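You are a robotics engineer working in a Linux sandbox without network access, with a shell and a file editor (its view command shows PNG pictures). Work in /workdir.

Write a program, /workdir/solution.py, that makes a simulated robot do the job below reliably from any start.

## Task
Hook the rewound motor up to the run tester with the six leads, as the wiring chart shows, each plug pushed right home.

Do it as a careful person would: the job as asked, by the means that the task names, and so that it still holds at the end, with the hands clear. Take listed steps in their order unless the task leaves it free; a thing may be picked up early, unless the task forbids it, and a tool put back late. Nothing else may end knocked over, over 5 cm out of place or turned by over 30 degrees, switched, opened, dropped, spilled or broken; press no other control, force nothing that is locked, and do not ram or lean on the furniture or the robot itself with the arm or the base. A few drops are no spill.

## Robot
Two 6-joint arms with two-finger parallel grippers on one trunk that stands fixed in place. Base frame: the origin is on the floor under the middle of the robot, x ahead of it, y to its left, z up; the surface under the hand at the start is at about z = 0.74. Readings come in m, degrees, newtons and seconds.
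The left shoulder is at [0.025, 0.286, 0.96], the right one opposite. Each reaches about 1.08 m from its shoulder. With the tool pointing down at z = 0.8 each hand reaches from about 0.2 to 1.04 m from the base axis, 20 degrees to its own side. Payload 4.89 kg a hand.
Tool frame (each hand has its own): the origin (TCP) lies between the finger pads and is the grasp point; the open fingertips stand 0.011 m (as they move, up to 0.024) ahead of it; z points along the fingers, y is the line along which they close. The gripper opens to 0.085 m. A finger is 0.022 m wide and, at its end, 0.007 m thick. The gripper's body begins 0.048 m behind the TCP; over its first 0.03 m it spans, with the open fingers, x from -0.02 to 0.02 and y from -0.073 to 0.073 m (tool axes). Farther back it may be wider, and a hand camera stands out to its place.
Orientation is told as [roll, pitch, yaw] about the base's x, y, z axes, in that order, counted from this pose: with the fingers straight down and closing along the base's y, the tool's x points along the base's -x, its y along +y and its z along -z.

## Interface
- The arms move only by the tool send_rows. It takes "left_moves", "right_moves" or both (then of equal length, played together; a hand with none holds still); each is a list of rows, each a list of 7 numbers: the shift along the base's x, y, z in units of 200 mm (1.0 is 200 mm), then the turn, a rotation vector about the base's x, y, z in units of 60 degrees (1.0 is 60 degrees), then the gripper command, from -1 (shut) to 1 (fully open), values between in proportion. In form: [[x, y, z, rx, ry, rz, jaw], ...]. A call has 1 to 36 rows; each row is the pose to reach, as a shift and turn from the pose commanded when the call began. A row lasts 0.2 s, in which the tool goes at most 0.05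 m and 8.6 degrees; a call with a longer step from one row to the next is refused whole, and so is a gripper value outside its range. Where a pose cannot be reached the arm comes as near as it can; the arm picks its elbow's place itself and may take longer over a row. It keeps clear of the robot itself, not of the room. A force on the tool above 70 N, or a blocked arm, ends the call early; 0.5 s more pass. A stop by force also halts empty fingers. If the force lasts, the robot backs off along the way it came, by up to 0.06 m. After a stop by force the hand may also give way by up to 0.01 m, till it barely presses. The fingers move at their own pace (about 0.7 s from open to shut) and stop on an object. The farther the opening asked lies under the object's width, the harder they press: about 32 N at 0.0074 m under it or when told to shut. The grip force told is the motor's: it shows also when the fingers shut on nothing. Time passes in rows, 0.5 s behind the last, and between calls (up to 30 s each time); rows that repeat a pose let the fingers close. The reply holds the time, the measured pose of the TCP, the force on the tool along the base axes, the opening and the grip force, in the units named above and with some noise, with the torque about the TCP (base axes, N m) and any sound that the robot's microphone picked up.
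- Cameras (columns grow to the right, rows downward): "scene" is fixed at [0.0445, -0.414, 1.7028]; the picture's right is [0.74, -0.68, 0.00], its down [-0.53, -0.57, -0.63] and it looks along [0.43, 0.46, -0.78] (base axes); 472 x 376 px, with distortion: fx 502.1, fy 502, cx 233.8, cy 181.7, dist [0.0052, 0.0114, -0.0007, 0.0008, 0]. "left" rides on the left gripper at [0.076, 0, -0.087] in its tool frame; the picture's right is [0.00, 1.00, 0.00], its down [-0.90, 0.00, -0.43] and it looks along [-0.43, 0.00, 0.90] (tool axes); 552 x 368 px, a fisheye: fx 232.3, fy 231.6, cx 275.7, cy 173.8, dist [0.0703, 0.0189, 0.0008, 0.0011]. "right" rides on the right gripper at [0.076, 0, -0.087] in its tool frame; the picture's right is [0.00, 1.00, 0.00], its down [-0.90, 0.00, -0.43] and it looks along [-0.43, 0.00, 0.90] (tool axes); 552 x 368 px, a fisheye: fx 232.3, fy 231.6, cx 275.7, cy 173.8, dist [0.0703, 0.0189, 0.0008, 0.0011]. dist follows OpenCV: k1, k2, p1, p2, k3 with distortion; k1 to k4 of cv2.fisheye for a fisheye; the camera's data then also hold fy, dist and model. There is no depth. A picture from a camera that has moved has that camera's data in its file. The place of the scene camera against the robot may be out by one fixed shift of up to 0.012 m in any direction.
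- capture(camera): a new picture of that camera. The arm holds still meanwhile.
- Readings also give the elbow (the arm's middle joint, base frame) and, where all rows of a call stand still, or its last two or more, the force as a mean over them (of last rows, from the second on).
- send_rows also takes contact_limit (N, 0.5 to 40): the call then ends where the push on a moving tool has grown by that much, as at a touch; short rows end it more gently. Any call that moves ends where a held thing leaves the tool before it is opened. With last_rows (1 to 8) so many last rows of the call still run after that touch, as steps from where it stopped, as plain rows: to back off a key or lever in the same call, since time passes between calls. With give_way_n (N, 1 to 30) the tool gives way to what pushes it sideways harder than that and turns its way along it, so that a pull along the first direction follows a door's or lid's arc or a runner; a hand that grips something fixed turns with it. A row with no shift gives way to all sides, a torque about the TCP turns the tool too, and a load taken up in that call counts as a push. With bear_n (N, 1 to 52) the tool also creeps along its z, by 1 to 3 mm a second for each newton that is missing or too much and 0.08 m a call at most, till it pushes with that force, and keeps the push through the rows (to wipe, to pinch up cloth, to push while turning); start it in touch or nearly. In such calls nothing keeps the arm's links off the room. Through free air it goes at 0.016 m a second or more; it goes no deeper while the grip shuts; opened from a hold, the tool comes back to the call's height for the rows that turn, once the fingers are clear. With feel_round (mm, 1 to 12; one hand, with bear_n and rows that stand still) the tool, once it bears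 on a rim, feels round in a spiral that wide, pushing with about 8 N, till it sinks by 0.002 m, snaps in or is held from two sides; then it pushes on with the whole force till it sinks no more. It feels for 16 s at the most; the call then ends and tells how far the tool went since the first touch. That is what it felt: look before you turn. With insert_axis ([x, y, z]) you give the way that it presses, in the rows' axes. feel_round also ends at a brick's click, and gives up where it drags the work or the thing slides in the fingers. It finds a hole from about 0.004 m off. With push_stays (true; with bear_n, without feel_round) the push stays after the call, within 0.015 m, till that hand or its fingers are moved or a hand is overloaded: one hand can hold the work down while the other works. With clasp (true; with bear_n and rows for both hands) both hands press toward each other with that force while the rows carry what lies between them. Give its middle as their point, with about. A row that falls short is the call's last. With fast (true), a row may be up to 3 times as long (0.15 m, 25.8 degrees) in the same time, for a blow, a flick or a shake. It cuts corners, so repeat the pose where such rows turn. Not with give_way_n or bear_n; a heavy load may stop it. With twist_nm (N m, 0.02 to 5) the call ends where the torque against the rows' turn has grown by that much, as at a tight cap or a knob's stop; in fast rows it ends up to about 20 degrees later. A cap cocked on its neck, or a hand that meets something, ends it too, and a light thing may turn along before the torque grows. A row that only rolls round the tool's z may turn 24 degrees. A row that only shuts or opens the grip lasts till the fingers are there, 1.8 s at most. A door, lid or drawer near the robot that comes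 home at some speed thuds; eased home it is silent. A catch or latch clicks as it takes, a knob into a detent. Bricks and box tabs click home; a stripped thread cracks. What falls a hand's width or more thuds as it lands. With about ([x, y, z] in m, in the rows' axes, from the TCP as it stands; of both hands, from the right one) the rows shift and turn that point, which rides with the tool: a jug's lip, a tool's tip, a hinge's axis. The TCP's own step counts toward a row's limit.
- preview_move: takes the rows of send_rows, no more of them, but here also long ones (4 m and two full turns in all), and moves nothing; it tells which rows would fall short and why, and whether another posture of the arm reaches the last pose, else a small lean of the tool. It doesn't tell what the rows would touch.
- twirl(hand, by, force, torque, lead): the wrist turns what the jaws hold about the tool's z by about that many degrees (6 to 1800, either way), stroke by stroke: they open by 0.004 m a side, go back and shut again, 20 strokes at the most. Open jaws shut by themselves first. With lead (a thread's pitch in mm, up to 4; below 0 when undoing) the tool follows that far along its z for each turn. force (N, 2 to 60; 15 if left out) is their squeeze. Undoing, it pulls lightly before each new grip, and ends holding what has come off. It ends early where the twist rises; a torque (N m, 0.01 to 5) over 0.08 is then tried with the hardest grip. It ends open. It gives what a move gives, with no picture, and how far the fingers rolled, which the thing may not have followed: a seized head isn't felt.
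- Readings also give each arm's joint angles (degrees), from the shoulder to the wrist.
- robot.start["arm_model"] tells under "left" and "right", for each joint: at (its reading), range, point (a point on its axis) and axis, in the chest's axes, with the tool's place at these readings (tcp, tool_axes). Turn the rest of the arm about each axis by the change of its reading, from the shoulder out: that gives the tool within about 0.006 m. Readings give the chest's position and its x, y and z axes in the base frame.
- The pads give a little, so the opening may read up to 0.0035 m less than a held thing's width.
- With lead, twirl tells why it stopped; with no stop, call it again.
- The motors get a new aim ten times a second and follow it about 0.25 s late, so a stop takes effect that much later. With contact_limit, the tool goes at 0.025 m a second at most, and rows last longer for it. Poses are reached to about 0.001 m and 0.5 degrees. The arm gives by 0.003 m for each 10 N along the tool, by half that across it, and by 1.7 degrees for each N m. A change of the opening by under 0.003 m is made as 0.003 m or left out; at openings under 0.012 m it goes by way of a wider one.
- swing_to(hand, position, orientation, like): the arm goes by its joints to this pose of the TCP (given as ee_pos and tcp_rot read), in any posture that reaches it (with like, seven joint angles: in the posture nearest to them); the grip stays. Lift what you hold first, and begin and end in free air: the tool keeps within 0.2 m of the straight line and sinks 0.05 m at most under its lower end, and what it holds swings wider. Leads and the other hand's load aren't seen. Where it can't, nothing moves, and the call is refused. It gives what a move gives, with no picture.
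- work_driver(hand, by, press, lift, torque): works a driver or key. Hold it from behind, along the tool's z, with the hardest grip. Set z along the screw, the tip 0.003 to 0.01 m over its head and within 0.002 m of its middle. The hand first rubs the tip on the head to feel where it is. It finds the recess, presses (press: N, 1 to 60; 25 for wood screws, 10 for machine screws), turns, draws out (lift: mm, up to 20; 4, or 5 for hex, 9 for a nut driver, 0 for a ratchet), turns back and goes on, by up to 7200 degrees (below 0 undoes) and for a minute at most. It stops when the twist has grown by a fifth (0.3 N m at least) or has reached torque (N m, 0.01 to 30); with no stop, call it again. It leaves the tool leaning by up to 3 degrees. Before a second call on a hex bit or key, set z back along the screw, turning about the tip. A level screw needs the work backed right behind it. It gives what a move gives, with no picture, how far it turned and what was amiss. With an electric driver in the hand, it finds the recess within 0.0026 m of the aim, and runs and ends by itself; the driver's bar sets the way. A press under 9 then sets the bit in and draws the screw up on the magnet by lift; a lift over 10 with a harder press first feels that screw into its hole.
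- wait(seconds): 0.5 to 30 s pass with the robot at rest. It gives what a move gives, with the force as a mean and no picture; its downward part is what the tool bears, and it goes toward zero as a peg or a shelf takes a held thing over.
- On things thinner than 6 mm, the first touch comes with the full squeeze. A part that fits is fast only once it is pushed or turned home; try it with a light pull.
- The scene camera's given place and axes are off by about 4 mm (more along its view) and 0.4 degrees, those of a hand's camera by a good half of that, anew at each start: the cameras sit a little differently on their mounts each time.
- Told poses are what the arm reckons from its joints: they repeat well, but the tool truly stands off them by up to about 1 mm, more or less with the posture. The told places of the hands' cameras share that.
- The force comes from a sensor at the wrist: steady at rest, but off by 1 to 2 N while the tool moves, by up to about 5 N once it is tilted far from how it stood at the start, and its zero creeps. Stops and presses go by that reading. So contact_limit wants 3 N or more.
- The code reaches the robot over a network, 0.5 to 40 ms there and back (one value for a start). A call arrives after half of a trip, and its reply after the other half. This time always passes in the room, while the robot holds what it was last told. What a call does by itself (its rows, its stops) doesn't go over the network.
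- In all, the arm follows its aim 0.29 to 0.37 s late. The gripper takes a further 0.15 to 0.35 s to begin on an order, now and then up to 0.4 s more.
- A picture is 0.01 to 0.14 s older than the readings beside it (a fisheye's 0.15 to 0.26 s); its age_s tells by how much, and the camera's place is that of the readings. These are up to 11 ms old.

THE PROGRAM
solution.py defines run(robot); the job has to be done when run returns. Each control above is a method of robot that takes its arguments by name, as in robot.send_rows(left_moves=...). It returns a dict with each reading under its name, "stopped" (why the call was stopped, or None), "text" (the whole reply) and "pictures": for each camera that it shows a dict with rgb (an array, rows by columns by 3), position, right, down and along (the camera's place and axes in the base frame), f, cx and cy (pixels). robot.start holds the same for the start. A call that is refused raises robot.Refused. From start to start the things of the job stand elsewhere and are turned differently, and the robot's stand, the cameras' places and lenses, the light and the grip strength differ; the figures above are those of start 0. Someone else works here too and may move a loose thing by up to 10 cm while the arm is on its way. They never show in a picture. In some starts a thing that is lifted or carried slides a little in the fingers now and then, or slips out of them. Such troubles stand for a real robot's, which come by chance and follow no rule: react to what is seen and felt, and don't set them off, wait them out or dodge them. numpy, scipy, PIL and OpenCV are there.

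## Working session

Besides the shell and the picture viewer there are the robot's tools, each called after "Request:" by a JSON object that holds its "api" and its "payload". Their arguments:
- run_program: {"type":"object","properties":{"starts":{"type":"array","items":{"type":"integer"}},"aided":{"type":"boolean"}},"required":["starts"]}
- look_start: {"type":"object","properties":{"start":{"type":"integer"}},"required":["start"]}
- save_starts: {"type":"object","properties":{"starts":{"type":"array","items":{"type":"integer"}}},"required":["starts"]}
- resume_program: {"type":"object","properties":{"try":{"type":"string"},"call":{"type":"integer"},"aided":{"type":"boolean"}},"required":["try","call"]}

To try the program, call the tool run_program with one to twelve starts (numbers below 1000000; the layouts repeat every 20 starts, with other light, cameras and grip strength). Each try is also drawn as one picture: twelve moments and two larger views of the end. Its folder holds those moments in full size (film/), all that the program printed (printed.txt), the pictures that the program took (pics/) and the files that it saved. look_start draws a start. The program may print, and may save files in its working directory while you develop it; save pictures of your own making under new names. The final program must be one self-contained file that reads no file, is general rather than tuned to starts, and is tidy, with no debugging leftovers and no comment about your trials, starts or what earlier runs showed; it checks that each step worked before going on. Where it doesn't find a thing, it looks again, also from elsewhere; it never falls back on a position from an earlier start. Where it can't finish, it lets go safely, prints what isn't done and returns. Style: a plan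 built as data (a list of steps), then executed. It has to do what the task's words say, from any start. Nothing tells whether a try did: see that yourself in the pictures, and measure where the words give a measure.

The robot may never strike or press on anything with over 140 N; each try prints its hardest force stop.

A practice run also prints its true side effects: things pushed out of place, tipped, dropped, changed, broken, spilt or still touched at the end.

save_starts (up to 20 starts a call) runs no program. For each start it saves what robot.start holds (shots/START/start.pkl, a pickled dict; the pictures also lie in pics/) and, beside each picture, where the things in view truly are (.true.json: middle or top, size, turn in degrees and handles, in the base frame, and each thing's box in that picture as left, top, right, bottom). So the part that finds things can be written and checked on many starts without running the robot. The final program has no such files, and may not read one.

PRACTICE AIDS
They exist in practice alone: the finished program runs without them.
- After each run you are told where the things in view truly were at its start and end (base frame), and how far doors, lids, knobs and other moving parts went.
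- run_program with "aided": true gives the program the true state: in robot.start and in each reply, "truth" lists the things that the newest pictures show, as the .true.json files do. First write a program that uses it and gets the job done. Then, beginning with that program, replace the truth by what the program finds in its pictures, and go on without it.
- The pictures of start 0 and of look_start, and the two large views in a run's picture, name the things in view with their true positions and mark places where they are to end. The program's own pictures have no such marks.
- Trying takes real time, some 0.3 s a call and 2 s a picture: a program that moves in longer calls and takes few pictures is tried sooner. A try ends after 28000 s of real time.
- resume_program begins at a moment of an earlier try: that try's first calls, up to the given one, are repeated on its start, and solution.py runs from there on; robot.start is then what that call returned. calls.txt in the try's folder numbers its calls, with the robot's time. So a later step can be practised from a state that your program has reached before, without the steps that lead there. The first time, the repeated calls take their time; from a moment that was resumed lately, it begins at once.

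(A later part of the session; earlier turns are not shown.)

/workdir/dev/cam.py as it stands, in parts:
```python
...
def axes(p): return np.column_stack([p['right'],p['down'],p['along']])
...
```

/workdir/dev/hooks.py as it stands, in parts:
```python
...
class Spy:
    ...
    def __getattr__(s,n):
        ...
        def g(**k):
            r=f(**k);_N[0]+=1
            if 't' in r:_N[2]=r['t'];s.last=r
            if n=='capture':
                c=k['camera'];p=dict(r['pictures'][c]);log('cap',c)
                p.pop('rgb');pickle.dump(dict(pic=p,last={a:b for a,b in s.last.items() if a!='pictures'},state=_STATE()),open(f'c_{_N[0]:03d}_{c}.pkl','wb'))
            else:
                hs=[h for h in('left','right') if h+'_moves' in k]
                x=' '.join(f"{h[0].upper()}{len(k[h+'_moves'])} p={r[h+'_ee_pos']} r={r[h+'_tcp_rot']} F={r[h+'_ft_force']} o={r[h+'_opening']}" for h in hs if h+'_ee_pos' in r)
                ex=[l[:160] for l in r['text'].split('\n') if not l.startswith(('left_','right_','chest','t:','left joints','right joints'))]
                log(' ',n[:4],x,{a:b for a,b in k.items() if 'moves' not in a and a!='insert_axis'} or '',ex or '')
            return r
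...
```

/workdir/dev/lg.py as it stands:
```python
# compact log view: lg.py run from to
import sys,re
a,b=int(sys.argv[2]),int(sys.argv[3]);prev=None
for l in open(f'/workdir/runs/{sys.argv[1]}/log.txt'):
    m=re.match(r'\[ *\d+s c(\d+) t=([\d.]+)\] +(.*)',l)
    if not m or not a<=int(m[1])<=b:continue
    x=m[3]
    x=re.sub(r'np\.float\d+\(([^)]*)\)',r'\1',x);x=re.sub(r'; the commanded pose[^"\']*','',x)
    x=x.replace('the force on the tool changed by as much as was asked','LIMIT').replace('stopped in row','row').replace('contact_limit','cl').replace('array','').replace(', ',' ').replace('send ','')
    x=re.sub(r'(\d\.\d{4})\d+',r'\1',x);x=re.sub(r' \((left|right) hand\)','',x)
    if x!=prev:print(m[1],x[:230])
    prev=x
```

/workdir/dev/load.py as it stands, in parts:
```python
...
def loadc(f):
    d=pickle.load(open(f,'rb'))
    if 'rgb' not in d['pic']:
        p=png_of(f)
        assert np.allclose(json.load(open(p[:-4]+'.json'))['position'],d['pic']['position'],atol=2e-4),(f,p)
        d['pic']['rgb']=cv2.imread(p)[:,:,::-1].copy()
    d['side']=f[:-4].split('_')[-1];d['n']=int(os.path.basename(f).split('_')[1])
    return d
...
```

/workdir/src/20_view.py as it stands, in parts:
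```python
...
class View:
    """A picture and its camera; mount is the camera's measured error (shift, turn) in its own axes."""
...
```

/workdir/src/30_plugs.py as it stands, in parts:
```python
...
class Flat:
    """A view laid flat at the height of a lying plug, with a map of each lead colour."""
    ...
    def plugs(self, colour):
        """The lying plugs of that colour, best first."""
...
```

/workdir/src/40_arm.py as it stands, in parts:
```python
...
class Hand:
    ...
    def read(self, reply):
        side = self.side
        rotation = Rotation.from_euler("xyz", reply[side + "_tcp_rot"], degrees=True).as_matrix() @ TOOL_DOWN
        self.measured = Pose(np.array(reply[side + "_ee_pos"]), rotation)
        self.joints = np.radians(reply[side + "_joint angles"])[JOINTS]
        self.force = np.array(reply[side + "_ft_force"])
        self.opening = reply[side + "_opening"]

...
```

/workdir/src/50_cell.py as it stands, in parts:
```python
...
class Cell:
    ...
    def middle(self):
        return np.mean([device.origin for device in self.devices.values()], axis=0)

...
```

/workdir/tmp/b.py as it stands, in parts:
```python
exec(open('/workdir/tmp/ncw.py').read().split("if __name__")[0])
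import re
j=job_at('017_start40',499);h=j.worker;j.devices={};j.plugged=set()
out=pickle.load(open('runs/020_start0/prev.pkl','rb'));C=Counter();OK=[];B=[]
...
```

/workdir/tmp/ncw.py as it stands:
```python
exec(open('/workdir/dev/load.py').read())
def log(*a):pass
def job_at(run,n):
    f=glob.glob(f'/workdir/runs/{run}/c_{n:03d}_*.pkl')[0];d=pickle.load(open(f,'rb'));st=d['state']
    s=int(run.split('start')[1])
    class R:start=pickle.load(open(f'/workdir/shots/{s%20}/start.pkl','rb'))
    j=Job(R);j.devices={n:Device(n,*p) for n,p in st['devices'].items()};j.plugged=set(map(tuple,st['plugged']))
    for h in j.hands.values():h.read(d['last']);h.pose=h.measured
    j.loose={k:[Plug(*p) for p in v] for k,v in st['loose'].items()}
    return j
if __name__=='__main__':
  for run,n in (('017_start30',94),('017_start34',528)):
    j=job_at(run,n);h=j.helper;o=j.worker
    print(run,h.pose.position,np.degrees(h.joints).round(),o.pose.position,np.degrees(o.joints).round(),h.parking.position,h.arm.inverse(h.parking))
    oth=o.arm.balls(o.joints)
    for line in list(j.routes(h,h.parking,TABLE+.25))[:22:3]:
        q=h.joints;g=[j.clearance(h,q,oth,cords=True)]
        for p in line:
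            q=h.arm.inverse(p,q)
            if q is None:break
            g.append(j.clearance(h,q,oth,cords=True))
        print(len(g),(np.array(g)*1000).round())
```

```bash
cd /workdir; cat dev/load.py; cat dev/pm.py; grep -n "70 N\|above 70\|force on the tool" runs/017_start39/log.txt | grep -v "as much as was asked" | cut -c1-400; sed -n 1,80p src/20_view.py
```

```text
import glob,pickle,time,sys,os,json
for f in sorted(glob.glob('/workdir/src/*.py')):exec(compile(open(f).read(),f,'exec'))
np.set_printoptions(precision=4,suppress=True,linewidth=200)
def png_of(f):
    a,b=os.path.split(f)
    cs=sorted(glob.glob(a+'/c_*.pkl'),key=lambda s:int(os.path.basename(s).split('_')[1]))
    ps=sorted([p for p in glob.glob(a+'/pics/*.png') if not os.path.basename(p).startswith('000')],key=lambda s:int(os.path.basename(s).split('_')[0]))
    return ps[len(ps)-len(cs)+cs.index(f)]
def loadc(f):
    d=pickle.load(open(f,'rb'))
    if 'rgb' not in d['pic']:
        p=png_of(f)
        assert np.allclose(json.load(open(p[:-4]+'.json'))['position'],d['pic']['position'],atol=2e-4),(f,p)
        d['pic']['rgb']=cv2.imread(p)[:,:,::-1].copy()
    d['side']=f[:-4].split('_')[-1];d['n']=int(os.path.basename(f).split('_')[1])
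    return d
def loadrun(r):
    return [loadc(f) for f in sorted(glob.glob(r+'/c_*.pkl'),key=lambda s:int(os.path.basename(s).split('_')[1]))]
def truth(s):
    return json.load(open(f'/workdir/shots/{s%20}/pics/000_scene.true.json'))['things']
# montage of program pictures: pm.py cols scale [crop=x0,y0,x1,y1] run:n,n,n ...
exec(open('/workdir/dev/load.py').read())
cols=int(sys.argv[1]);sc=float(sys.argv[2]);ims=[];crop=None
for a in sys.argv[3:]:
    if a.startswith('crop='):crop=[int(v) for v in a[5:].split(',')];continue
    r,ns=a.split(':')
    for n in ns.split(','):
        f=glob.glob(f'/workdir/runs/{r}/c_{int(n):03d}_*.pkl')[0];im=loadc(f)['pic']['rgb'][:,:,::-1]
        c=np.zeros((376,552,3),np.uint8);c[:im.shape[0],:im.shape[1]]=im
        if crop:c=c[crop[1]:crop[3],crop[0]:crop[2]]
        c=cv2.resize(c,None,fx=sc,fy=sc,interpolation=cv2.INTER_CUBIC)
        cv2.putText(c,r[4:].replace('start','s')+' c'+n,(5,16),0,.5,(255,0,255),2);ims.append(c)
while len(ims)%cols: ims.append(ims[0]*0)
cv2.imwrite('/workdir/tmp/m.png',np.vstack([np.hstack(ims[i:i+cols]) for i in range(0,len(ims),cols)]))
108:[  293s c83 t=130.7]   send R1 p=[0.5869, -0.0974, 0.8123] r=[-10.3, 23.0, 166.5] F=[-4.5, -1.5, 2.5] o=0.0041  ['heard: snap', 'stops so far: 1, the hardest at 70 N', 'stopped in row 1 (right hand): the force on the tool passed its limit at 70 N (the readings are from after the stop); the commanded pose is now the measured one']
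110:[  297s c84 t=131.5]   send R1 p=[0.5869, -0.0973, 0.8123] r=[-10.3, 23.0, 166.5] F=[-3.5, -0.4, 2.1] o=0.0041  ['stops so far: 1, the hardest at 70 N']
111:[  305s c85 t=134.0]   send R1 p=[0.5867, -0.0973, 0.8126] r=[-10.3, 23.1, 166.5] F=[0.2, -0.6, -0.8] o=0.0207  ['stops so far: 1, the hardest at 70 N']
112:[  308s c86 t=135.6]   send R5 p=[0.5674, -0.0977, 0.8815] r=[-10.3, 23.1, 166.5] F=[0.8, -0.4, -1.0] o=0.0207  ['stops so far: 1, the hardest at 70 N']
114:[  310s c88 t=137.0]   send L4 p=[0.7298, -0.1071, 0.9424] r=[1.2, 0.0, -120.2] F=[0.3, 0.5, 0.0] o=0.0  ['stops so far: 1, the hardest at 70 N']
116:[  316s c89 t=142.6]   send R24 p=[0.3493, -0.5957, 1.2303] r=[-1.0, -0.6, 7.7] F=[0.3, 0.3, -0.8] o=0.0207  ['stops so far: 1, the hardest at 70 N']
117:[  317s c90 t=143.4]   send R1 p=[0.3422, -0.6185, 1.2421] r=[0.1, -0.4, 0.0] F=[0.8, 0.0, -1.1] o=0.0207  ['stops so far: 1, the hardest at 70 N']
118:[  319s c91 t=145.8]   send L9 p=[0.6316, 0.0366, 1.0408] r=[0.2, 11.9, -149.9] F=[0.9, -0.1, 0.3] o=0.0207  ['stops so far: 1, the hardest at 70 N']
122:[  324s c93 t=150.7]   send L20 p=[0.2101, 0.4677, 1.4728] r=[39.6, 0.0, 9.7] F=[-0.2, 1.1, 0.3] o=0.0207  ['stops so far: 1, the hardest at 70 N']
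123:[  327s c94 t=154.5]   send R16 p=[0.4982, -0.456, 0.8749] r=[0.0, 11.8, 110.0] F=[-0.2, -1.0, -0.5] o=0.0207  ['stops so far: 1, the hardest at 70 N']
127:[  330s c96 t=156.7]   send R7 p=[0.4997, -0.4827, 0.8233] r=[-0.3, 55.0, 103.9] F=[-0.2, -1.0, -0.7] o=0.0241  ['stops so far: 1, the hardest at 70 N']
128:[  331s c97 t=158.1]   send R4 p=[0.4998, -0.4814, 0.7787] r=[-0.2, 55.0, 104.6] F=[-0.6, -0.5, -1.1] o=0.0241  ['stops so far: 1, the hardest at 70 N']
131:[  334s c99 t=161.0]   send R1 p=[0.4996, -0.4816, 0.7636] r=[-0.1, 54.9, 104.6] F=[-0.3, -0.8, -1.3] o=0.0241  ['stops so far: 1, the hardest at 70 N']
132:[  336s c100 t=162.4]   send R1 p=[0.4996, -0.4815, 0.7637] r=[-0.2, 54.9, 104.6] F=[0.1, -1.0, -1.1] o=0.0126  ['stops so far: 1, the hardest at 70 N']
134:[  342s c102 t=163.6]   send R3 p=[0.4987, -0.4817, 0.8623] r=[0.6, 54.8, 105.2] F=[0.0, -0.9, -1.9] o=0.0126  ['stops so far: 1, the hardest at 70 N']
135:[  348s c103 t=165.0]   send R3 p=[0.4912, -0.4055, 0.9112] r=[0.6, 55.1, 81.5] F=[-0.3, -1.1, -1.7] o=0.0118  ['stops so far: 1, the hardest at 70 N']
136:[  354s c104 t=166.4]   send R3 p=[0.4811, -0.3278, 0.9598] r=[0.8, 55.0, 57.5] F=[-0.3, -0.9, -2.2] o=0.0118  ['stops so far: 1, the hardest at 70 N']
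137:[  360s c105 t=167.6]   send R3 p=[0.4724, -0.2503, 1.0083] r=[0.1, 55.1, 33.3] F=[-0.4, -0.9, -2.5] o=0.0118  ['stops so far: 1, the hardest at 70 N']
138:[  365s c106 t=168.8]   send R3 p=[0.4633, -0.1739, 1.0564] r=[0.2, 55.2, 9.3] F=[-0.1, -0.7, -2.9] o=0.0118  ['stops so far: 1, the hardest at 70 N']
139:[  370s c107 t=170.0]   send R3 p=[0.4748, -0.126, 1.0781] r=[0.4, 43.0, -2.8] F=[0.0, -0.3, -2.0] o=0.0118  ['stops so far: 1, the hardest at 70 N']
140:[  374s c108 t=171.2]   send R3 p=[0.5074, -0.1108, 1.0731] r=[0.3, 19.2, -2.8] F=[-0.8, -0.1, -1.1] o=0.0118  ['stops so far: 1, the hardest at 70 N']
141:[  378s c109 t=172.4]   send R3 p=[0.5391, -0.0948, 1.0669] r=[0.1, -4.9, -2.8] F=[-0.7, -0.5, -0.4] o=0.0118  ['stops so far: 1, the hardest at 70 N']
142:[  383s c110 t=173.6]   send R3 p=[0.5728, -0.0794, 1.0616] r=[-0.2, -28.7, -2.7] F=[-0.1, -0.2, -0.9] o=0.0118  ['stops so far: 1, the hardest at 70 N']
143:[  388s c111 t=174.8]   send R3 p=[0.6037, -0.0102, 1.0349] r=[0.1, -35.0, -2.8] F=[0.1, -0.9, -1.1] o=0.0118  ['stops so far: 1, the hardest at 70 N']
144:[  391s c112 t=176.0]   send R3 p=[0.6276, 0.075, 0.9937] r=[0.2, -35.0, -2.8] F=[0.0, -0.4, -0.4] o=0.0118  ['stops so far: 1, the hardest at 70 N']
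145:[  396s c113 t=177.2]   send R3 p=[0.6321, 0.1016, 0.9753] r=[0.0, -35.0, -2.8] F=[0.4, -0.4, -0.5] o=0.0118  ['stops so far: 1, the hardest at 70 N']
146:[  401s c114 t=178.8]   send R5 p=[0.6322, 0.1015, 0.9454] r=[0.0, -34.9, -2.8] F=[0.3, 0.0, -0.7] o=0.0118  ['stops so far: 1, the hardest at 70 N']
148:[  416s c116 t=182.4]   send R2 p=[0.632, 0.102, 0.9301] r=[-0.2, -36.0, -3.2] F=[0.6, -0.4, -0.7] o=0.0118 {'bear_n': 10, 'feel_round': 5} ['the right tool went since the first touch: [-0.0003, 0.0004, -0.0068]', 'stops so far: 1, the hardest at 70 N', 'stopped in row 2 (right hand): it sank and bears again, or is held from two sides; the commanded pose is now the measured one']
150:[  417s c117 t=183.2]   send R1 p=[0.6318, 0.102, 0.9301] r=[-0.2, -36.2, -3.3] F=[0.0, -0.9, 4.2] o=0.0118  ['stops so far: 1, the hardest at 70 N']
152:[  419s c118 t=184.1]   send R1 p=[0.6316, 0.102, 0.93] r=[-0.1, -36.5, -3.4] F=[-0.4, -1.4, 10.0] o=0.0118  ['stops so far: 1, the hardest at 70 N']
154:[  421s c119 t=184.9]   send R1 p=[0.6316, 0.1021, 0.9294] r=[0.0, -36.7, -3.5] F=[0.0, -1.1, 13.5] o=0.0118  ['stops so far: 1, the hardest at 70 N']
156:[  422s c120 t=185.7]   send R1 p=[0.6315, 0.1021, 0.9294] r=[0.0, -36.8, -3.5] F=[1.0, 0.1, 0.3] o=0.0118  ['stops so far: 1, the hardest at 70 N']
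157:[  426s c121 t=186.9]   send R1 p=[0.6315, 0.1021, 0.9293] r=[0.0, -36.8, -3.5] F=[0.4, 0.2, -0.3] o=0.0178  ['stops so far: 1, the hardest at 70 N']
158:[  431s c122 t=188.3]   send R4 p=[0.6445, 0.1011, 0.9529] r=[0.0, -36.8, -3.5] F=[0.0, -0.4, -1.1] o=0.0178  ['stops so far: 1, the hardest at 70 N']
159:[  436s c123 t=189.7]   send R1 p=[0.6445, 0.1011, 0.9529] r=[-0.1, -36.8, -3.5] F=[0.0, -0.7, -0.9] o=0.0067  ['stops so far: 1, the hardest at 70 N']
161:[  439s c124 t=190.5]   send R1 p=[0.6444, 0.1011, 0.9528] r=[0.0, -36.9, -3.5] F=[-0.4, -1.1, 4.0] o=0.0067  ['stops so far: 1, the hardest at 70 N']
163:[  443s c125 t=191.3]   send R1 p=[0.6443, 0.1011, 0.9528] r=[0.1, -37.2, -3.6] F=[-0.5, -1.5, 11.1] o=0.0067  ['stops so far: 1, the hardest at 70 N']
165:[  447s c126 t=192.1]   send R1 p=[0.6442, 0.1014, 0.9521] r=[0.2, -37.4, -3.7] F=[-0.1, -1.5, 16.2] o=0.0067  ['stops so far: 1, the hardest at 70 N']
167:[  450s c127 t=192.9]   send R1 p=[0.644, 0.1018, 0.9482] r=[0.3, -37.4, -3.7] F=[-0.4, -1.2, 14.9] o=0.0067  ['heard: snap', 'stops so far: 1, the hardest at 70 N']
169:[  457s c128 t=194.5]   send R1 p=[0.644, 0.1018, 0.9482] r=[0.2, -37.3, -3.7] F=[-0.8, 0.0, -0.5] o=0.0067  ['stops so far: 1, the hardest at 70 N']
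170:[  462s c129 t=196.6]   send R1 p=[0.644, 0.1017, 0.949] r=[0.2, -37.3, -3.7] F=[0.0, -0.6, -0.9] o=0.0207  ['stops so far: 1, the hardest at 70 N']
171:[  464s c130 t=198.2]   send R5 p=[0.6041, 0.1021, 1.0087] r=[0.3, -37.3, -3.7] F=[0.6, -0.1, -0.9] o=0.0207  ['stops so far: 1, the hardest at 70 N']
175:[  470s c132 t=202.8]   send R17 p=[0.4404, 0.0761, 0.8755] r=[0.1, 11.8, 107.4] F=[0.1, 0.0, 0.1] o=0.0207  ['stops so far: 1, the hardest at 70 N']
179:[  473s c134 t=204.8]   send R6 p=[0.415, 0.0255, 0.8245] r=[-0.5, 45.0, 107.0] F=[0.1, -0.2, -0.5] o=0.0207  ['stops so far: 1, the hardest at 70 N']
180:[  474s c135 t=206.2]   send R4 p=[0.4158, 0.0245, 0.7803] r=[0.5, 45.2, 107.2] F=[-0.5, -0.7, -0.6] o=0.0207  ['stops so far: 1, the hardest at 70 N']
183:[  477s c137 t=209.1]   send R1 p=[0.4158, 0.0246, 0.7659] r=[0.4, 45.1, 107.2] F=[0.0, -0.6, -0.8] o=0.0207  ['stops so far: 1, the hardest at 70 N']
184:[  479s c138 t=210.3]   send R1 p=[0.4158, 0.0246, 0.766] r=[0.4, 45.1, 107.2] F=[0.2, -0.8, -0.6] o=0.0118  ['stops so far: 1, the hardest at 70 N']
187:[  484s c140 t=211.7]   send R3 p=[0.416, 0.0248, 0.8076] r=[0.1, 27.1, 107.4] F=[-0.1, -0.7, -1.3] o=0.0118  ['stops so far: 1, the hardest at 70 N']
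188:[  486s c141 t=212.7]   send R2 p=[0.4159, 0.0244, 0.8252] r=[-0.2, 12.0, 107.3] F=[0.1, 0.3, -0.7] o=0.0118  ['stops so far: 1, the hardest at 70 N']
189:[  490s c142 t=213.9]   send R3 p=[0.4155, 0.0245, 0.9206] r=[-0.1, 11.8, 107.3] F=[-0.1, -0.4, -1.1] o=0.0118  ['stops so far: 1, the hardest at 70 N']
190:[  493s c143 t=215.2]   send R3 p=[0.4155, 0.0245, 1.015] r=[-0.2, 11.8, 107.3] F=[-0.2, -0.4, -1.4] o=0.0118  ['stops so far: 1, the hardest at 70 N']
191:[  497s c144 t=216.3]   send R3 p=[0.4158, 0.0246, 1.0915] r=[-0.1, 17.9, 129.3] F=[-0.3, -0.3, -1.1] o=0.0118  ['stops so far: 1, the hardest at 70 N']
192:[  501s c145 t=217.6]   send R3 p=[0.4157, 0.0251, 1.168] r=[0.0, 23.9, 151.4] F=[0.1, -0.9, -1.3] o=0.0118  ['stops so far: 1, the hardest at 70 N']
193:[  504s c146 t=218.8]   send R3 p=[0.4152, 0.0244, 1.2439] r=[-0.2, 29.7, 173.9] F=[-0.4, -0.1, -1.0] o=0.0118  ['stops so far: 1, the hardest at 70 N']
194:[  508s c147 t=220.1]   send R3 p=[0.4151, 0.0244, 1.3206] r=[0.0, 36.0, -164.0] F=[0.2, -0.6, -1.5] o=0.0118  ['stops so far: 1, the hardest at 70 N']
195:[  524s c148 t=226.3]   send R28 p=[0.4651, -0.504, 1.3201] r=[0.1, 35.9, 127.7] F=[0.1, -0.7, -1.2] o=0.0118  ['stops so far: 1, the hardest at 70 N']
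197:[  543s c150 t=231.1]   send R21 p=[0.5229, -0.1495, 0.8798] r=[-14.2, 44.0, 160.7] F=[0.2, -0.7, -0.5] o=0.0118  ['stops so far: 1, the hardest at 70 N']
200:[  550s c152 t=232.8]   send R4 p=[0.5481, -0.1267, 0.8101] r=[-14.0, 43.9, 159.4] F=[0.5, -0.9, -1.0] o=0.0118  ['stops so far: 1, the hardest at 70 N']
202:[  562s c153 t=238.7]   send L26 p=[0.6907, -0.1795, 0.9439] r=[-0.1, 0.0, -60.0] F=[0.2, 0.4, 0.8] o=0.0  ['stops so far: 1, the hardest at 70 N']
203:[  564s c154 t=240.1]   send L4 p=[0.6908, -0.1786, 0.9] r=[-0.1, 0.0, -60.0] F=[0.6, 0.0, 1.2] o=0.0  ['stops so far: 1, the hardest at 70 N']
206:[  572s c156 t=243.8]   send L4 p=[0.6908, -0.1786, 0.8838] r=[0.0, 0.0, -60.0] F=[-3.2, 3.9, 37.0] o=0.0 {'bear_n': 40, 'push_stays': True} ['stops so far: 1, the hardest at 70 N']
209:[  584s c158 t=246.3]   send R5 p=[0.5785, -0.1308, 0.8095] r=[-13.9, 43.9, 158.9] F=[-0.2, -0.7, -1.5] o=0.0118  ['stops so far: 1, the hardest at 70 N']
211:[  611s c160 t=252.2]   send R2 p=[0.5955, -0.1337, 0.8109] r=[-12.5, 42.7, 159.9] F=[0.7, -1.5, 0.5] o=0.0118 {'bear_n': 10, 'feel_round': 5} ['the right tool went since the first touch: [0.0119, -0.0014, 0.0016]', 'stops so far: 1, the hardest at 70 N', 'stopped in row 2 (right hand): it sank and bears again, or is held from two sides; the commanded pose is now the measured one']
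213:[  614s c161 t=253.0]   send R1 p=[0.5957, -0.1338, 0.8109] r=[-12.4, 42.5, 160.1] F=[-8.4, 0.1, 1.1] o=0.0118  ['stops so far: 1, the hardest at 70 N']
215:[  618s c162 t=253.8]   send R1 p=[0.5972, -0.1345, 0.8108] r=[-12.3, 42.1, 160.2] F=[-13.2, 0.3, 0.9] o=0.0118  ['stops so far: 1, the hardest at 70 N']
217:[  620s c163 t=254.6]   send R1 p=[0.5973, -0.1344, 0.8108] r=[-12.2, 42.1, 160.2] F=[-15.0, -1.7, 1.8] o=0.0118  ['stops so far: 1, the hardest at 70 N']
219:[  622s c164 t=255.4]   send R1 p=[0.5972, -0.1345, 0.8108] r=[-12.2, 42.2, 160.2] F=[2.1, -1.4, 0.2] o=0.0118  ['stops so far: 1, the hardest at 70 N']
220:[  625s c165 t=256.6]   send R1 p=[0.5966, -0.134, 0.8103] r=[-12.1, 42.0, 160.3] F=[0.0, -0.6, -0.8] o=0.0178  ['stops so far: 1, the hardest at 70 N']
221:[  627s c166 t=258.0]   send R4 p=[0.5716, -0.1268, 0.8005] r=[-12.1, 42.0, 160.3] F=[0.5, -0.5, -0.8] o=0.0178  ['stops so far: 1, the hardest at 70 N']
222:[  632s c167 t=259.4]   send R1 p=[0.5712, -0.127, 0.8001] r=[-12.1, 42.0, 160.2] F=[-2.1, -1.0, -1.2] o=0.007  ['stops so far: 1, the hardest at 70 N']
224:[  634s c168 t=260.2]   send R1 p=[0.5716, -0.1272, 0.8004] r=[-12.0, 41.7, 160.5] F=[-10.5, 1.2, -1.4] o=0.007  ['stops so far: 1, the hardest at 70 N']
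226:[  637s c169 t=261.1]   send R1 p=[0.5749, -0.1281, 0.8005] r=[-12.0, 41.9, 160.5] F=[-11.5, 1.2, 0.5] o=0.007  ['heard: snap', 'stops so far: 1, the hardest at 70 N']
228:[  639s c170 t=261.9]   send R1 p=[0.5749, -0.1281, 0.8004] r=[-12.0, 42.0, 160.5] F=[1.9, -1.2, 0.1] o=0.007  ['stops so far: 1, the hardest at 70 N']
229:[  642s c171 t=263.1]   send R1 p=[0.5741, -0.1279, 0.8002] r=[-12.0, 42.1, 160.5] F=[0.3, -0.7, -0.9] o=0.0211  ['stops so far: 1, the hardest at 70 N']
230:[  646s c172 t=264.7]   send R5 p=[0.5542, -0.1275, 0.8704] r=[-12.1, 41.7, 160.5] F=[0.3, -0.6, -1.3] o=0.0211  ['stops so far: 1, the hardest at 70 N']
232:[  648s c174 t=266.1]   send L4 p=[0.6913, -0.1789, 0.9207] r=[-0.1, -0.1, -60.0] F=[0.6, 0.3, 0.4] o=0.0  ['stops so far: 1, the hardest at 70 N']
234:[  653s c175 t=271.9]   send R25 p=[0.3431, -0.6193, 1.2416] r=[0.0, 0.0, 0.0] F=[0.0, 0.0, -0.9] o=0.0211  ['stops so far: 1, the hardest at 70 N']
235:[  658s c176 t=276.1]   send L18 p=[0.6318, 0.0365, 1.0415] r=[0.1, 12.2, -150.3] F=[0.7, 0.1, -0.1] o=0.0207  ['stops so far: 1, the hardest at 70 N']
239:[  663s c178 t=281.1]   send L20 p=[0.2096, 0.4687, 1.472] r=[40.1, -0.3, 9.9] F=[-0.8, 1.2, 0.1] o=0.0207  ['stops so far: 1, the hardest at 70 N']
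240:[  667s c179 t=285.4]   send R14 p=[0.4819, -0.4099, 0.8756] r=[0.1, 12.1, 80.2] F=[-0.1, -0.1, -0.5] o=0.0211  ['stops so far: 1, the hardest at 70 N']
< truncated lines 115-412 >
...=0.0207  ['stops so far: 1, the hardest at 70 N']
746:[ 2379s c543 t=848.9]   send R1 p=[0.4485, -0.0108, 0.7658] r=[-0.2, 44.9, 83.9] F=[-0.9, -1.0, -1.4] o=0.0207  ['stops so far: 1, the hardest at 70 N']
747:[ 2382s c544 t=850.3]   send R1 p=[0.4485, -0.0108, 0.7658] r=[-0.2, 44.9, 83.9] F=[-0.8, -1.1, -1.7] o=0.0118  ['stops so far: 1, the hardest at 70 N']
750:[ 2386s c546 t=851.6]   send R3 p=[0.4479, -0.0107, 0.8077] r=[0.0, 27.0, 84.0] F=[-0.5, -0.9, -1.7] o=0.0118  ['stops so far: 1, the hardest at 70 N']
751:[ 2389s c547 t=852.6]   send R2 p=[0.4475, -0.0109, 0.8261] r=[-0.1, 11.9, 83.9] F=[-0.5, -1.1, -1.5] o=0.0118  ['stops so far: 1, the hardest at 70 N']
752:[ 2396s c548 t=853.8]   send R3 p=[0.448, -0.0106, 0.9224] r=[-0.1, 12.0, 83.9] F=[-0.5, -1.0, -1.6] o=0.0118  ['stops so far: 1, the hardest at 70 N']
753:[ 2403s c549 t=855.0]   send R3 p=[0.4475, -0.0106, 1.0181] r=[0.2, 12.1, 84.5] F=[-0.4, -0.5, -1.8] o=0.0118  ['stops so far: 1, the hardest at 70 N']
754:[ 2407s c550 t=856.2]   send R3 p=[0.4484, -0.0105, 1.0827] r=[0.0, 17.2, 107.0] F=[-0.2, -0.4, -1.8] o=0.0118  ['stops so far: 1, the hardest at 70 N']
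755:[ 2411s c551 t=857.4]   send R3 p=[0.4478, -0.0102, 1.1472] r=[0.1, 22.6, 130.1] F=[-0.8, -0.2, -1.7] o=0.0118  ['stops so far: 1, the hardest at 70 N']
756:[ 2415s c552 t=858.6]   send R3 p=[0.4477, -0.0107, 1.2119] r=[-0.4, 27.8, 152.4] F=[-0.5, -0.8, -1.9] o=0.0118  ['stops so far: 1, the hardest at 70 N']
757:[ 2418s c553 t=859.8]   send R3 p=[0.4477, -0.0109, 1.2772] r=[-0.3, 32.9, 175.4] F=[0.0, -1.4, -1.8] o=0.0118  ['stops so far: 1, the hardest at 70 N']
758:[ 2421s c554 t=860.8]   send R2 p=[0.4474, -0.0101, 1.3206] r=[0.1, 36.2, -169.1] F=[0.1, -0.6, -2.1] o=0.0118  ['stops so far: 1, the hardest at 70 N']
759:[ 2438s c555 t=867.0]   send R28 p=[0.5213, -0.5483, 1.3199] r=[-0.3, 36.2, 126.1] F=[-0.4, -0.8, -1.3] o=0.0118  ['stops so far: 1, the hardest at 70 N']
761:[ 2454s c557 t=871.5]   send R19 p=[0.5004, -0.284, 0.8804] r=[-0.2, 45.1, 168.8] F=[-0.4, -1.6, -1.8] o=0.0118  ['stops so far: 1, the hardest at 70 N']
764:[ 2459s c559 t=873.0]   send R4 p=[0.5204, -0.2643, 0.8101] r=[-0.1, 45.0, 168.3] F=[-0.3, -0.9, -0.9] o=0.0118  ['stops so far: 1, the hardest at 70 N']
766:[ 2469s c560 t=879.1]   send L27 p=[0.6732, -0.2462, 0.9431] r=[12.2, -1.6, -119.9] F=[1.4, 0.0, 0.3] o=0.0  ['stops so far: 1, the hardest at 70 N']
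767:[ 2471s c561 t=880.5]   send L4 p=[0.6726, -0.2465, 0.8987] r=[11.6, -1.7, -120.3] F=[1.6, 0.1, 1.0] o=0.0  ['stops so far: 1, the hardest at 70 N']
770:[ 2480s c563 t=884.1]   send L4 p=[0.672, -0.2464, 0.8839] r=[12.5, -1.2, -120.3] F=[-6.0, 4.7, 34.8] o=0.0 {'bear_n': 40, 'push_stays': True} ['stops so far: 1, the hardest at 70 N']
773:[ 2489s c565 t=886.6]   send R5 p=[0.5515, -0.269, 0.8092] r=[0.0, 45.1, 168.9] F=[-0.5, -0.4, -1.8] o=0.0118  ['stops so far: 1, the hardest at 70 N']
775:[ 2519s c567 t=892.8]   send R2 p=[0.5681, -0.2719, 0.8124] r=[0.4, 43.3, 168.5] F=[-1.3, -0.8, -1.1] o=0.0115 {'bear_n': 10, 'feel_round': 5} ['the right tool went since the first touch: [0.012, -0.0017, 0.0033]', 'stops so far: 1, the hardest at 70 N', 'stopped in row 2 (right hand): it sank and bears again, or is held from two sides; the commanded pose is now the measured one']
777:[ 2521s c568 t=893.6]   send R1 p=[0.5683, -0.2719, 0.8126] r=[0.4, 43.0, 168.6] F=[-9.8, 0.5, 0.0] o=0.0115  ['stops so far: 1, the hardest at 70 N']
779:[ 2525s c569 t=894.4]   send R1 p=[0.5692, -0.2723, 0.8126] r=[0.4, 42.7, 168.7] F=[-15.6, 1.7, 1.2] o=0.0115  ['stops so far: 1, the hardest at 70 N']
781:[ 2527s c570 t=895.2]   send R1 p=[0.5692, -0.2723, 0.8126] r=[0.5, 42.7, 168.7] F=[-1.5, -1.1, -0.4] o=0.0115  ['stops so far: 1, the hardest at 70 N']
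782:[ 2530s c571 t=896.4]   send R1 p=[0.5693, -0.2722, 0.8123] r=[0.5, 42.8, 168.7] F=[-0.6, -0.7, -1.1] o=0.0178  ['stops so far: 1, the hardest at 70 N']
783:[ 2533s c572 t=897.9]   send R4 p=[0.5435, -0.2668, 0.8027] r=[0.5, 42.8, 168.7] F=[-0.1, -0.8, -0.9] o=0.0178  ['stops so far: 1, the hardest at 70 N']
784:[ 2537s c573 t=899.0]   send R1 p=[0.5435, -0.2668, 0.8024] r=[0.5, 42.3, 168.7] F=[-0.8, -1.2, -1.2] o=0.007  ['stops so far: 1, the hardest at 70 N']
786:[ 2539s c574 t=899.9]   send R1 p=[0.5435, -0.2667, 0.8025] r=[0.5, 42.2, 168.7] F=[-9.4, 0.3, -0.8] o=0.007  ['stops so far: 1, the hardest at 70 N']
788:[ 2542s c575 t=900.7]   send R1 p=[0.5447, -0.2669, 0.8025] r=[0.6, 41.9, 168.8] F=[-18.5, 3.0, -0.6] o=0.007  ['stops so far: 1, the hardest at 70 N']
790:[ 2546s c576 t=901.5]   send R1 p=[0.5485, -0.268, 0.8022] r=[0.5, 41.9, 168.8] F=[-17.0, 3.0, -0.9] o=0.007  ['heard: snap', 'stops so far: 1, the hardest at 70 N']
792:[ 2548s c577 t=902.3]   send R1 p=[0.5485, -0.2681, 0.8022] r=[0.5, 42.0, 168.9] F=[-1.0, -0.5, -1.4] o=0.007  ['stops so far: 1, the hardest at 70 N']
793:[ 2552s c578 t=903.5]   send R1 p=[0.5487, -0.268, 0.802] r=[0.5, 41.6, 168.8] F=[-0.4, -1.0, -1.4] o=0.0211  ['stops so far: 1, the hardest at 70 N']
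794:[ 2555s c579 t=905.1]   send R5 p=[0.5284, -0.2677, 0.8719] r=[0.5, 41.8, 168.8] F=[0.2, -0.9, -1.8] o=0.0211  ['stops so far: 1, the hardest at 70 N']
796:[ 2559s c581 t=906.5]   send L4 p=[0.6726, -0.2462, 0.9196] r=[11.7, -1.7, -120.3] F=[1.2, -0.4, -0.3] o=0.0  ['stops so far: 1, the hardest at 70 N']
798:[ 2565s c582 t=913.0]   send R24 p=[0.3475, -0.6039, 1.2309] r=[-2.1, -0.5, 7.6] F=[-0.4, -0.4, -1.6] o=0.0211  ['stops so far: 1, the hardest at 70 N']
799:[ 2566s c583 t=913.8]   send R1 p=[0.3431, -0.6194, 1.2426] r=[-0.2, -0.1, 0.0] F=[-0.2, -0.4, -1.3] o=0.0211  ['stops so far: 1, the hardest at 70 N']
800:[ 2568s c584 t=917.0]   send L13 p=[0.6316, 0.036, 1.0408] r=[0.3, 11.8, -149.9] F=[1.0, 1.0, 0.2] o=0.0207  ['stops so far: 1, the hardest at 70 N']
804:[ 2573s c586 t=921.9]   send L20 p=[0.2099, 0.4685, 1.4724] r=[39.6, 0.0, 9.7] F=[0.8, 0.9, -1.0] o=0.0207  ['stops so far: 1, the hardest at 70 N']
805:[ 2577s c587 t=925.7]   send R16 p=[0.4994, -0.4568, 0.8756] r=[-0.1, 12.0, 110.0] F=[-0.7, -1.0, -1.0] o=0.0211  ['stops so far: 1, the hardest at 70 N']
809:[ 2580s c589 t=928.0]   send R7 p=[0.4753, -0.4636, 0.8229] r=[-0.3, 54.9, 105.5] F=[-0.6, -1.2, -1.6] o=0.0211  ['stops so far: 1, the hardest at 70 N']
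810:[ 2581s c590 t=929.4]   send R4 p=[0.4758, -0.4641, 0.778] r=[-0.3, 54.9, 105.5] F=[-0.5, -1.1, -1.1] o=0.0211  ['stops so far: 1, the hardest at 70 N']
813:[ 2584s c592 t=932.2]   send R1 p=[0.4756, -0.4641, 0.7637] r=[-0.3, 54.9, 105.5] F=[-0.6, -1.0, -1.8] o=0.0211  ['stops so far: 1, the hardest at 70 N']
814:[ 2586s c593 t=933.4]   send R1 p=[0.4757, -0.464, 0.7637] r=[0.2, 55.3, 105.8] F=[-0.4, -0.8, -1.6] o=0.0118  ['stops so far: 1, the hardest at 70 N']
816:[ 2591s c595 t=934.7]   send R3 p=[0.4759, -0.464, 0.8617] r=[0.2, 55.3, 105.9] F=[-1.1, -1.0, -2.8] o=0.0118  ['stops so far: 1, the hardest at 70 N']
817:[ 2596s c596 t=935.9]   send R3 p=[0.4642, -0.4256, 0.9184] r=[0.4, 55.0, 82.6] F=[-0.5, -1.2, -2.8] o=0.0118  ['stops so far: 1, the hardest at 70 N']
818:[ 2601s c597 t=937.3]   send R3 p=[0.4524, -0.3859, 0.9736] r=[0.4, 55.0, 58.6] F=[-0.5, -1.1, -3.1] o=0.0118  ['stops so far: 1, the hardest at 70 N']
819:[ 2606s c598 t=938.5]   send R3 p=[0.4414, -0.3468, 1.0289] r=[-0.1, 55.2, 34.5] F=[-0.7, -1.9, -3.2] o=0.0118  ['stops so far: 1, the hardest at 70 N']
820:[ 2610s c599 t=939.7]   send R3 p=[0.4325, -0.3063, 1.0806] r=[0.5, 53.7, 12.4] F=[-0.5, -0.7, -3.8] o=0.0118  ['stops so far: 1, the hardest at 70 N']
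821:[ 2615s c600 t=940.9]   send R3 p=[0.4723, -0.2442, 1.0751] r=[0.5, 30.0, 12.3] F=[-1.2, -0.9, -2.0] o=0.0118  ['stops so far: 1, the hardest at 70 N']
822:[ 2620s c601 t=942.1]   send R3 p=[0.512, -0.1815, 1.0691] r=[0.3, 5.9, 12.1] F=[-1.1, -0.3, -1.5] o=0.0118  ['stops so far: 1, the hardest at 70 N']
823:[ 2625s c602 t=943.3]   send R3 p=[0.5519, -0.1199, 1.0637] r=[0.0, -18.1, 12.1] F=[-0.8, -0.4, -1.4] o=0.0118  ['stops so far: 1, the hardest at 70 N']
824:[ 2630s c603 t=944.5]   send R3 p=[0.605, -0.066, 1.049] r=[0.1, -35.2, 12.0] F=[-0.4, -0.4, -1.5] o=0.0118  ['stops so far: 1, the hardest at 70 N']
825:[ 2637s c604 t=945.7]   send R3 p=[0.6856, -0.0294, 1.0114] r=[0.1, -35.2, 12.0] F=[-0.5, -0.8, -1.5] o=0.0118  ['stops so far: 1, the hardest at 70 N']
826:[ 2642s c605 t=946.9]   send R3 p=[0.6947, 0.0245, 0.9748] r=[0.1, -35.2, 12.0] F=[-0.2, -1.2, -1.8] o=0.0118  ['stops so far: 1, the hardest at 70 N']
827:[ 2645s c606 t=947.7]   send R1 p=[0.6947, 0.0243, 0.975] r=[0.1, -35.2, 12.0] F=[-0.1, -1.4, -1.6] o=0.0118  ['stops so far: 1, the hardest at 70 N']
828:[ 2656s c607 t=949.3]   send R5 p=[0.6949, 0.025, 0.9455] r=[-0.2, -34.5, 12.1] F=[-0.1, -0.4, -0.8] o=0.0118  ['stops so far: 1, the hardest at 70 N']
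830:[ 2699s c609 t=952.9]   send R2 p=[0.6944, 0.025, 0.9281] r=[0.3, -36.0, 11.8] F=[0.4, -0.5, 0.1] o=0.0118 {'bear_n': 10, 'feel_round': 5} ['the right tool went since the first touch: [-0.0001, -0.0001, -0.0107]', 'stops so far: 1, the hardest at 70 N', 'stopped in row 2 (right hand): it sank and bears again, or is held from two sides; the commanded pose is now the measured one']
832:[ 2707s c610 t=953.7]   send R1 p=[0.6942, 0.0249, 0.928] r=[0.3, -36.2, 11.8] F=[-0.3, -1.2, 4.8] o=0.0118  ['stops so far: 1, the hardest at 70 N']
834:[ 2716s c611 t=954.5]   send R1 p=[0.694, 0.025, 0.9272] r=[0.3, -36.5, 11.8] F=[-1.4, -1.4, 10.2] o=0.0118  ['stops so far: 1, the hardest at 70 N']
836:[ 2726s c612 t=955.3]   send R1 p=[0.6938, 0.025, 0.9267] r=[0.4, -36.7, 11.7] F=[-1.6, -1.3, 11.9] o=0.0118  ['stops so far: 1, the hardest at 70 N']
838:[ 2736s c613 t=956.1]   send R1 p=[0.6939, 0.0249, 0.9251] r=[0.4, -36.8, 11.8] F=[-1.6, -1.5, 12.0] o=0.0118  ['stops so far: 1, the hardest at 70 N']
840:[ 2745s c614 t=956.9]   send R1 p=[0.694, 0.0249, 0.9246] r=[0.4, -36.7, 11.8] F=[-4.2, -1.6, 13.8] o=0.0118  ['stops so far: 1, the hardest at 70 N']
842:[ 2755s c615 t=957.7]   send R1 p=[0.6939, 0.0248, 0.9246] r=[0.5, -36.8, 11.8] F=[0.0, -0.4, -0.4] o=0.0118  ['stops so far: 1, the hardest at 70 N']
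843:[ 2769s c616 t=958.9]   send R1 p=[0.6939, 0.0247, 0.9249] r=[0.5, -36.8, 11.7] F=[0.4, -1.3, -0.1] o=0.0178  ['stops so far: 1, the hardest at 70 N']
844:[ 2782s c617 t=960.4]   send R4 p=[0.7071, 0.0277, 0.9473] r=[0.5, -36.7, 11.7] F=[0.1, -0.6, -2.0] o=0.0178  ['stops so far: 1, the hardest at 70 N']
845:[ 2791s c618 t=961.5]   send R1 p=[0.7071, 0.0277, 0.9476] r=[0.5, -36.8, 11.7] F=[0.3, -1.1, -0.8] o=0.007  ['stops so far: 1, the hardest at 70 N']
847:[ 2796s c619 t=962.4]   send R1 p=[0.7069, 0.0276, 0.9475] r=[0.5, -37.0, 11.7] F=[0.0, -1.3, 6.0] o=0.007  ['stops so far: 1, the hardest at 70 N']
849:[ 2802s c620 t=963.2]   send R1 p=[0.7067, 0.0276, 0.9458] r=[0.5, -37.1, 11.7] F=[-0.6, -1.1, 8.7] o=0.007  ['heard: snap', 'stops so far: 1, the hardest at 70 N']
851:[ 2808s c621 t=964.0]   send R1 p=[0.7065, 0.0276, 0.9457] r=[0.5, -37.1, 11.7] F=[-0.1, -0.6, -0.3] o=0.007  ['stops so far: 1, the hardest at 70 N']
852:[ 2817s c622 t=965.2]   send R1 p=[0.7065, 0.0276, 0.9456] r=[0.5, -37.1, 11.7] F=[-0.2, -0.7, -1.5] o=0.0207  ['stops so far: 1, the hardest at 70 N']
853:[ 2828s c623 t=966.8]   send R5 p=[0.6669, 0.0278, 1.0054] r=[0.5, -37.1, 11.7] F=[0.2, -0.7, -1.5] o=0.0207  ['stops so far: 1, the hardest at 70 N']
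856:[ 2833s c625 t=971.6]   send R20 p=[0.3425, -0.6194, 1.2421] r=[0.0, 0.1, 0.1] F=[-0.4, -0.3, -1.2] o=0.0207  ['stops so far: 1, the hardest at 70 N']

# ---------------------------------------------------------------- pictures

class View:
    """A picture and its camera; mount is the camera's measured error (shift, turn) in its own axes."""

    def __init__(self, picture, mount=np.zeros(6), rgb=None):
        self.picture = picture
        told = Rotation.from_matrix(
            np.column_stack([picture["right"], picture["down"], picture["along"]])).as_matrix()
        self.position = np.asarray(picture["position"]) + told @ mount[:3]
        self.axes = told @ turn(mount[3:])
        self.rgb = white_balanced(picture["rgb"]) if rgb is None else rgb

    def remounted(self, mount):
        return View(self.picture, mount, self.rgb)

    def project(self, points):
        p, k = self.picture, self.picture["dist"]
        x, y, z = np.moveaxis((points - self.position) @ self.axes, -1, 0)
        radius = np.hypot(x, y) + 1e-9
        angle = np.arctan2(radius, z)
        if p["model"] == "fisheye":
            s = angle ** 2
            bent = angle * (1 + s * (k[0] + s * (k[1] + s * (k[2] + s * k[3]))))
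        else:
            flat = np.tan(np.minimum(angle, 1.2))
            bent = flat * (1 + flat ** 2 * (k[0] + flat ** 2 * k[1]))
        return np.stack([p["cx"] + p["f"] * bent * x / radius, p["cy"] + p["fy"] * bent * y / radius], -1)

    def sample(self, points):
        """The colours at a two-dimensional array of points; black outside the picture."""
        pixels = self.project(points).astype(np.float32)
        return np.maximum(cv2.remap(self.rgb, pixels[..., 0], pixels[..., 1], cv2.INTER_CUBIC), 0)


class Grid:
    """A level raster: rows run along x, columns along y."""

    def __init__(self, x_range, y_range, z, step):
        self.xs, self.ys = np.arange(*x_range, step), np.arange(*y_range, step)
        self.z, self.step, self.shape = z, step, (len(self.xs), len(self.ys))

    def points(self):
        x, y = np.meshgrid(self.xs, self.ys, indexing="ij")
        return np.stack([x, y, np.full_like(x, self.z)], -1)

    def pixel(self, points):
        points = np.asarray(points)
        return np.stack([points[..., 1] - self.ys[0], points[..., 0] - self.xs[0]], -1) / self.step

    def point(self, column, row):
        return np.array([self.xs[0] + row * self.step, self.ys[0] + column * self.step, self.z])

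    def read(self, image, points):
        pixels = self.pixel(points).astype(np.float32)
        flat = pixels.reshape(-1, pixels.shape[-2], 2)
        return cv2.remap(image, flat[..., 0], flat[..., 1], cv2.INTER_LINEAR).reshape(pixels.shape[:-1])

    def blur(self, image, width):
        return cv2.GaussianBlur(image, (0, 0), width / self.step)

    def disc(self, diameter):
        size = int(diameter / self.step) | 1
        return cv2.getStructuringElement(cv2.MORPH_ELLIPSE, (size, size))


def white_balanced(rgb):
    """The picture scaled so that its many grey surfaces come out neutral."""
    rgb = rgb.astype(np.float32)
    pixels = rgb[::3, ::3].reshape(-1, 3)
    pixels = pixels[(pixels.min(1) > 70) & (pixels.max(1) < 245)]
    gain = np.ones(3, np.float32)
    for tolerance in (0.25, 0.14, 0.09):
        scaled = pixels * gain
        grey = pixels[np.ptp(scaled, axis=1) < tolerance * scaled.max(1)]
        if len(grey) > 100:
            gain = np.median(grey.mean(1, keepdims=True) / grey, axis=0).astype(np.float32)
    return rgb * gain
```

```bash
cd /workdir; sed -i "s/('left_','right_','chest','t:','left joints','right joints')/('left_','right_','chest','t:','left joints','right joints','stops so far')/" dev/hooks.py; python dev/lg.py 017_start39 68 83 | grep -v " tip " | cut -c1-120
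cat > tmp/y.py <<'EOF'
exec(open('/workdir/tmp/ncw.py').read().split("if __name__")[0])
ims=[]
for n in (135,143):
    f=glob.glob(f'runs/017_start40/c_{n:03d}_*.pkl')[0];d=loadc(f);j=job_at('017_start40',n);v=View(d['pic'],d['state']['mounts'][d['side']])
    c=v.position+v.axes@np.array([0,-.0,.23]);c=np.r_[j.loose['yellow'][0].centre] if j.loose['yellow'] else c
    fl=Flat(v,c,.16,j.devices.values());print(n,c,j.middle(),[(p.centre,p.azimuth,p.score) for p in fl.plugs('yellow')])
    ims.append(np.hstack([np.clip(fl.rgb,0,255)[:,:,::-1],np.repeat(fl.maps['yellow'][...,None]*200,3,2)+fl.bench[...,None]*(50,0,0),cv2.resize(d['pic']['rgb'][:,:,::-1],(480,fl.rgb.shape[0]))]))
w=min(i.shape[1] for i in ims)
cv2.imwrite('tmp/m.png',np.vstack([i[:,:w] for i in ims]))
EOF
python tmp/y.py; python dev/lg.py 017_start40 120 150 | grep -v "^[0-9]* [RL][0-9]" | cut -c1-200
```

```text
68 R2 p=[0.5992 -0.1011 0.8122] r=[-10.4 25.2 165.7] F=[-1.0 -0.8 -0.3] o=0.0118 {'bear_n': 10 'feel_round': 5} ['the ri
69 R1 p=[0.5996 -0.1013 0.8121] r=[-10.3 24.9 165.9] F=[-7.8 0.8 0.3] o=0.0118  
70 R1 p=[0.6017 -0.1016 0.812] r=[-10.2 24.6 165.9] F=[-13.1 -0.7 0.4] o=0.0118  
71 R1 p=[0.6024 -0.1019 0.8121] r=[-10.1 24.4 166.0] F=[-17.3 0.0 -0.1] o=0.0115  
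72 R1 p=[0.6024 -0.1019 0.8121] r=[-10.1 24.4 166.0] F=[-2.3 0.1 0.1] o=0.0115  
73 R1 p=[0.6026 -0.102 0.8118] r=[-10.1 24.5 166.0] F=[-0.3 0.2 -0.5] o=0.0178  
74 R5 p=[0.5732 -0.0958 0.8076] r=[-10.1 24.5 166.0] F=[0.2 -0.2 0.1] o=0.0178  
75 R1 p=[0.5734 -0.0963 0.8085] r=[-10.1 24.5 165.9] F=[-1.2 -1.7 0.8] o=0.0052  
76 R1 p=[0.5735 -0.0964 0.8086] r=[-10.1 24.2 166.1] F=[-8.4 0.6 1.2] o=0.0052  
77 R1 p=[0.5736 -0.0964 0.8087] r=[-9.9 23.8 166.2] F=[-16.8 -0.2 2.6] o=0.0052  
78 R1 p=[0.5747 -0.0967 0.8093] r=[-9.9 23.4 166.4] F=[-25.5 1.5 5.5] o=0.0052  
79 R1 p=[0.5769 -0.0971 0.8097] r=[-9.9 23.3 166.4] F=[-29.4 3.1 7.2] o=0.0048  
80 R1 p=[0.5792 -0.0968 0.8098] r=[-10.0 23.1 166.5] F=[-33.9 5.1 8.0] o=0.0048  
81 R1 p=[0.582 -0.0964 0.81] r=[-10.1 23.0 166.5] F=[-36.3 6.0 10.1] o=0.0048  
82 R1 p=[0.5845 -0.0966 0.8107] r=[-10.2 22.9 166.5] F=[-38.5 7.5 10.3] o=0.0044  
83 R1 p=[0.5869 -0.0974 0.8123] r=[-10.3 23.0 166.5] F=[-4.5 -1.5 2.5] o=0.0041  ['heard: snap' 'stops so far: 1 the har
135 [0.3368 0.1212 0.746 ] [0.5335 0.0516 0.74  ] []
143 [0.3415 0.1197 0.746 ] [0.5335 0.0516 0.74  ] []
122 cap right
122 ===== plug_tester yellow
122 far cost right 0.44
124 cap right
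124 shown yellow [(([0.3368 0.1212]) -118 0.97) (([0.3153 0.1242]) -110 0.96)]
124 grasp right 2.58 [0.3153 0.1242] -110 tilt 45 spin 10 skew 0 (0.2683 -0.0033)
127 touch 10.4
130 touch 3.9
132 SETBACK ('yellow',) the fingers did not get the lead 
133 cap scene
133 ===== plug_tester yellow
133 far cost right 0.45
135 cap right
135 shown yellow []
135 far cost right None
137 cap right
137 shown yellow [(([0.34   0.1197]) -113 0.97) (([0.3158 0.1247]) -109 0.97)]
137 far cost right 0.44
139 cap right
139 shown yellow []
139 far cost right None
141 cap right
141 shown yellow [(([0.3415 0.1197]) -113 0.97) (([0.3173 0.1247]) -109 0.97)]
141 far cost right 0.44
143 cap right
143 shown yellow []
143 far cost right None
145 cap right
145 shown yellow [(([0.34   0.1194]) -113 0.97) (([0.316  0.1249]) -109 0.96)]
145 far cost right 0.44
147 cap right
147 shown yellow []
147 far cost right None
147 SETBACK ('yellow',) no plug of the lead can be taken 
148 cap scene
148 ===== plug_tester yellow
150 cap right
150 shown yellow [(([0.3413 0.1194]) -113 0.97) (([0.317  0.1247]) -109 0.97)]
150 far cost right 0.44
150 BRING OUT
150 spot [-0.185  0.025] 0.024
150 far cost right 0.05[ WARN:0@0.774] global loadsave.cpp:1063 imwrite_ Unsupported depth image for selected encoder is fallbacked to CV_8U.
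```

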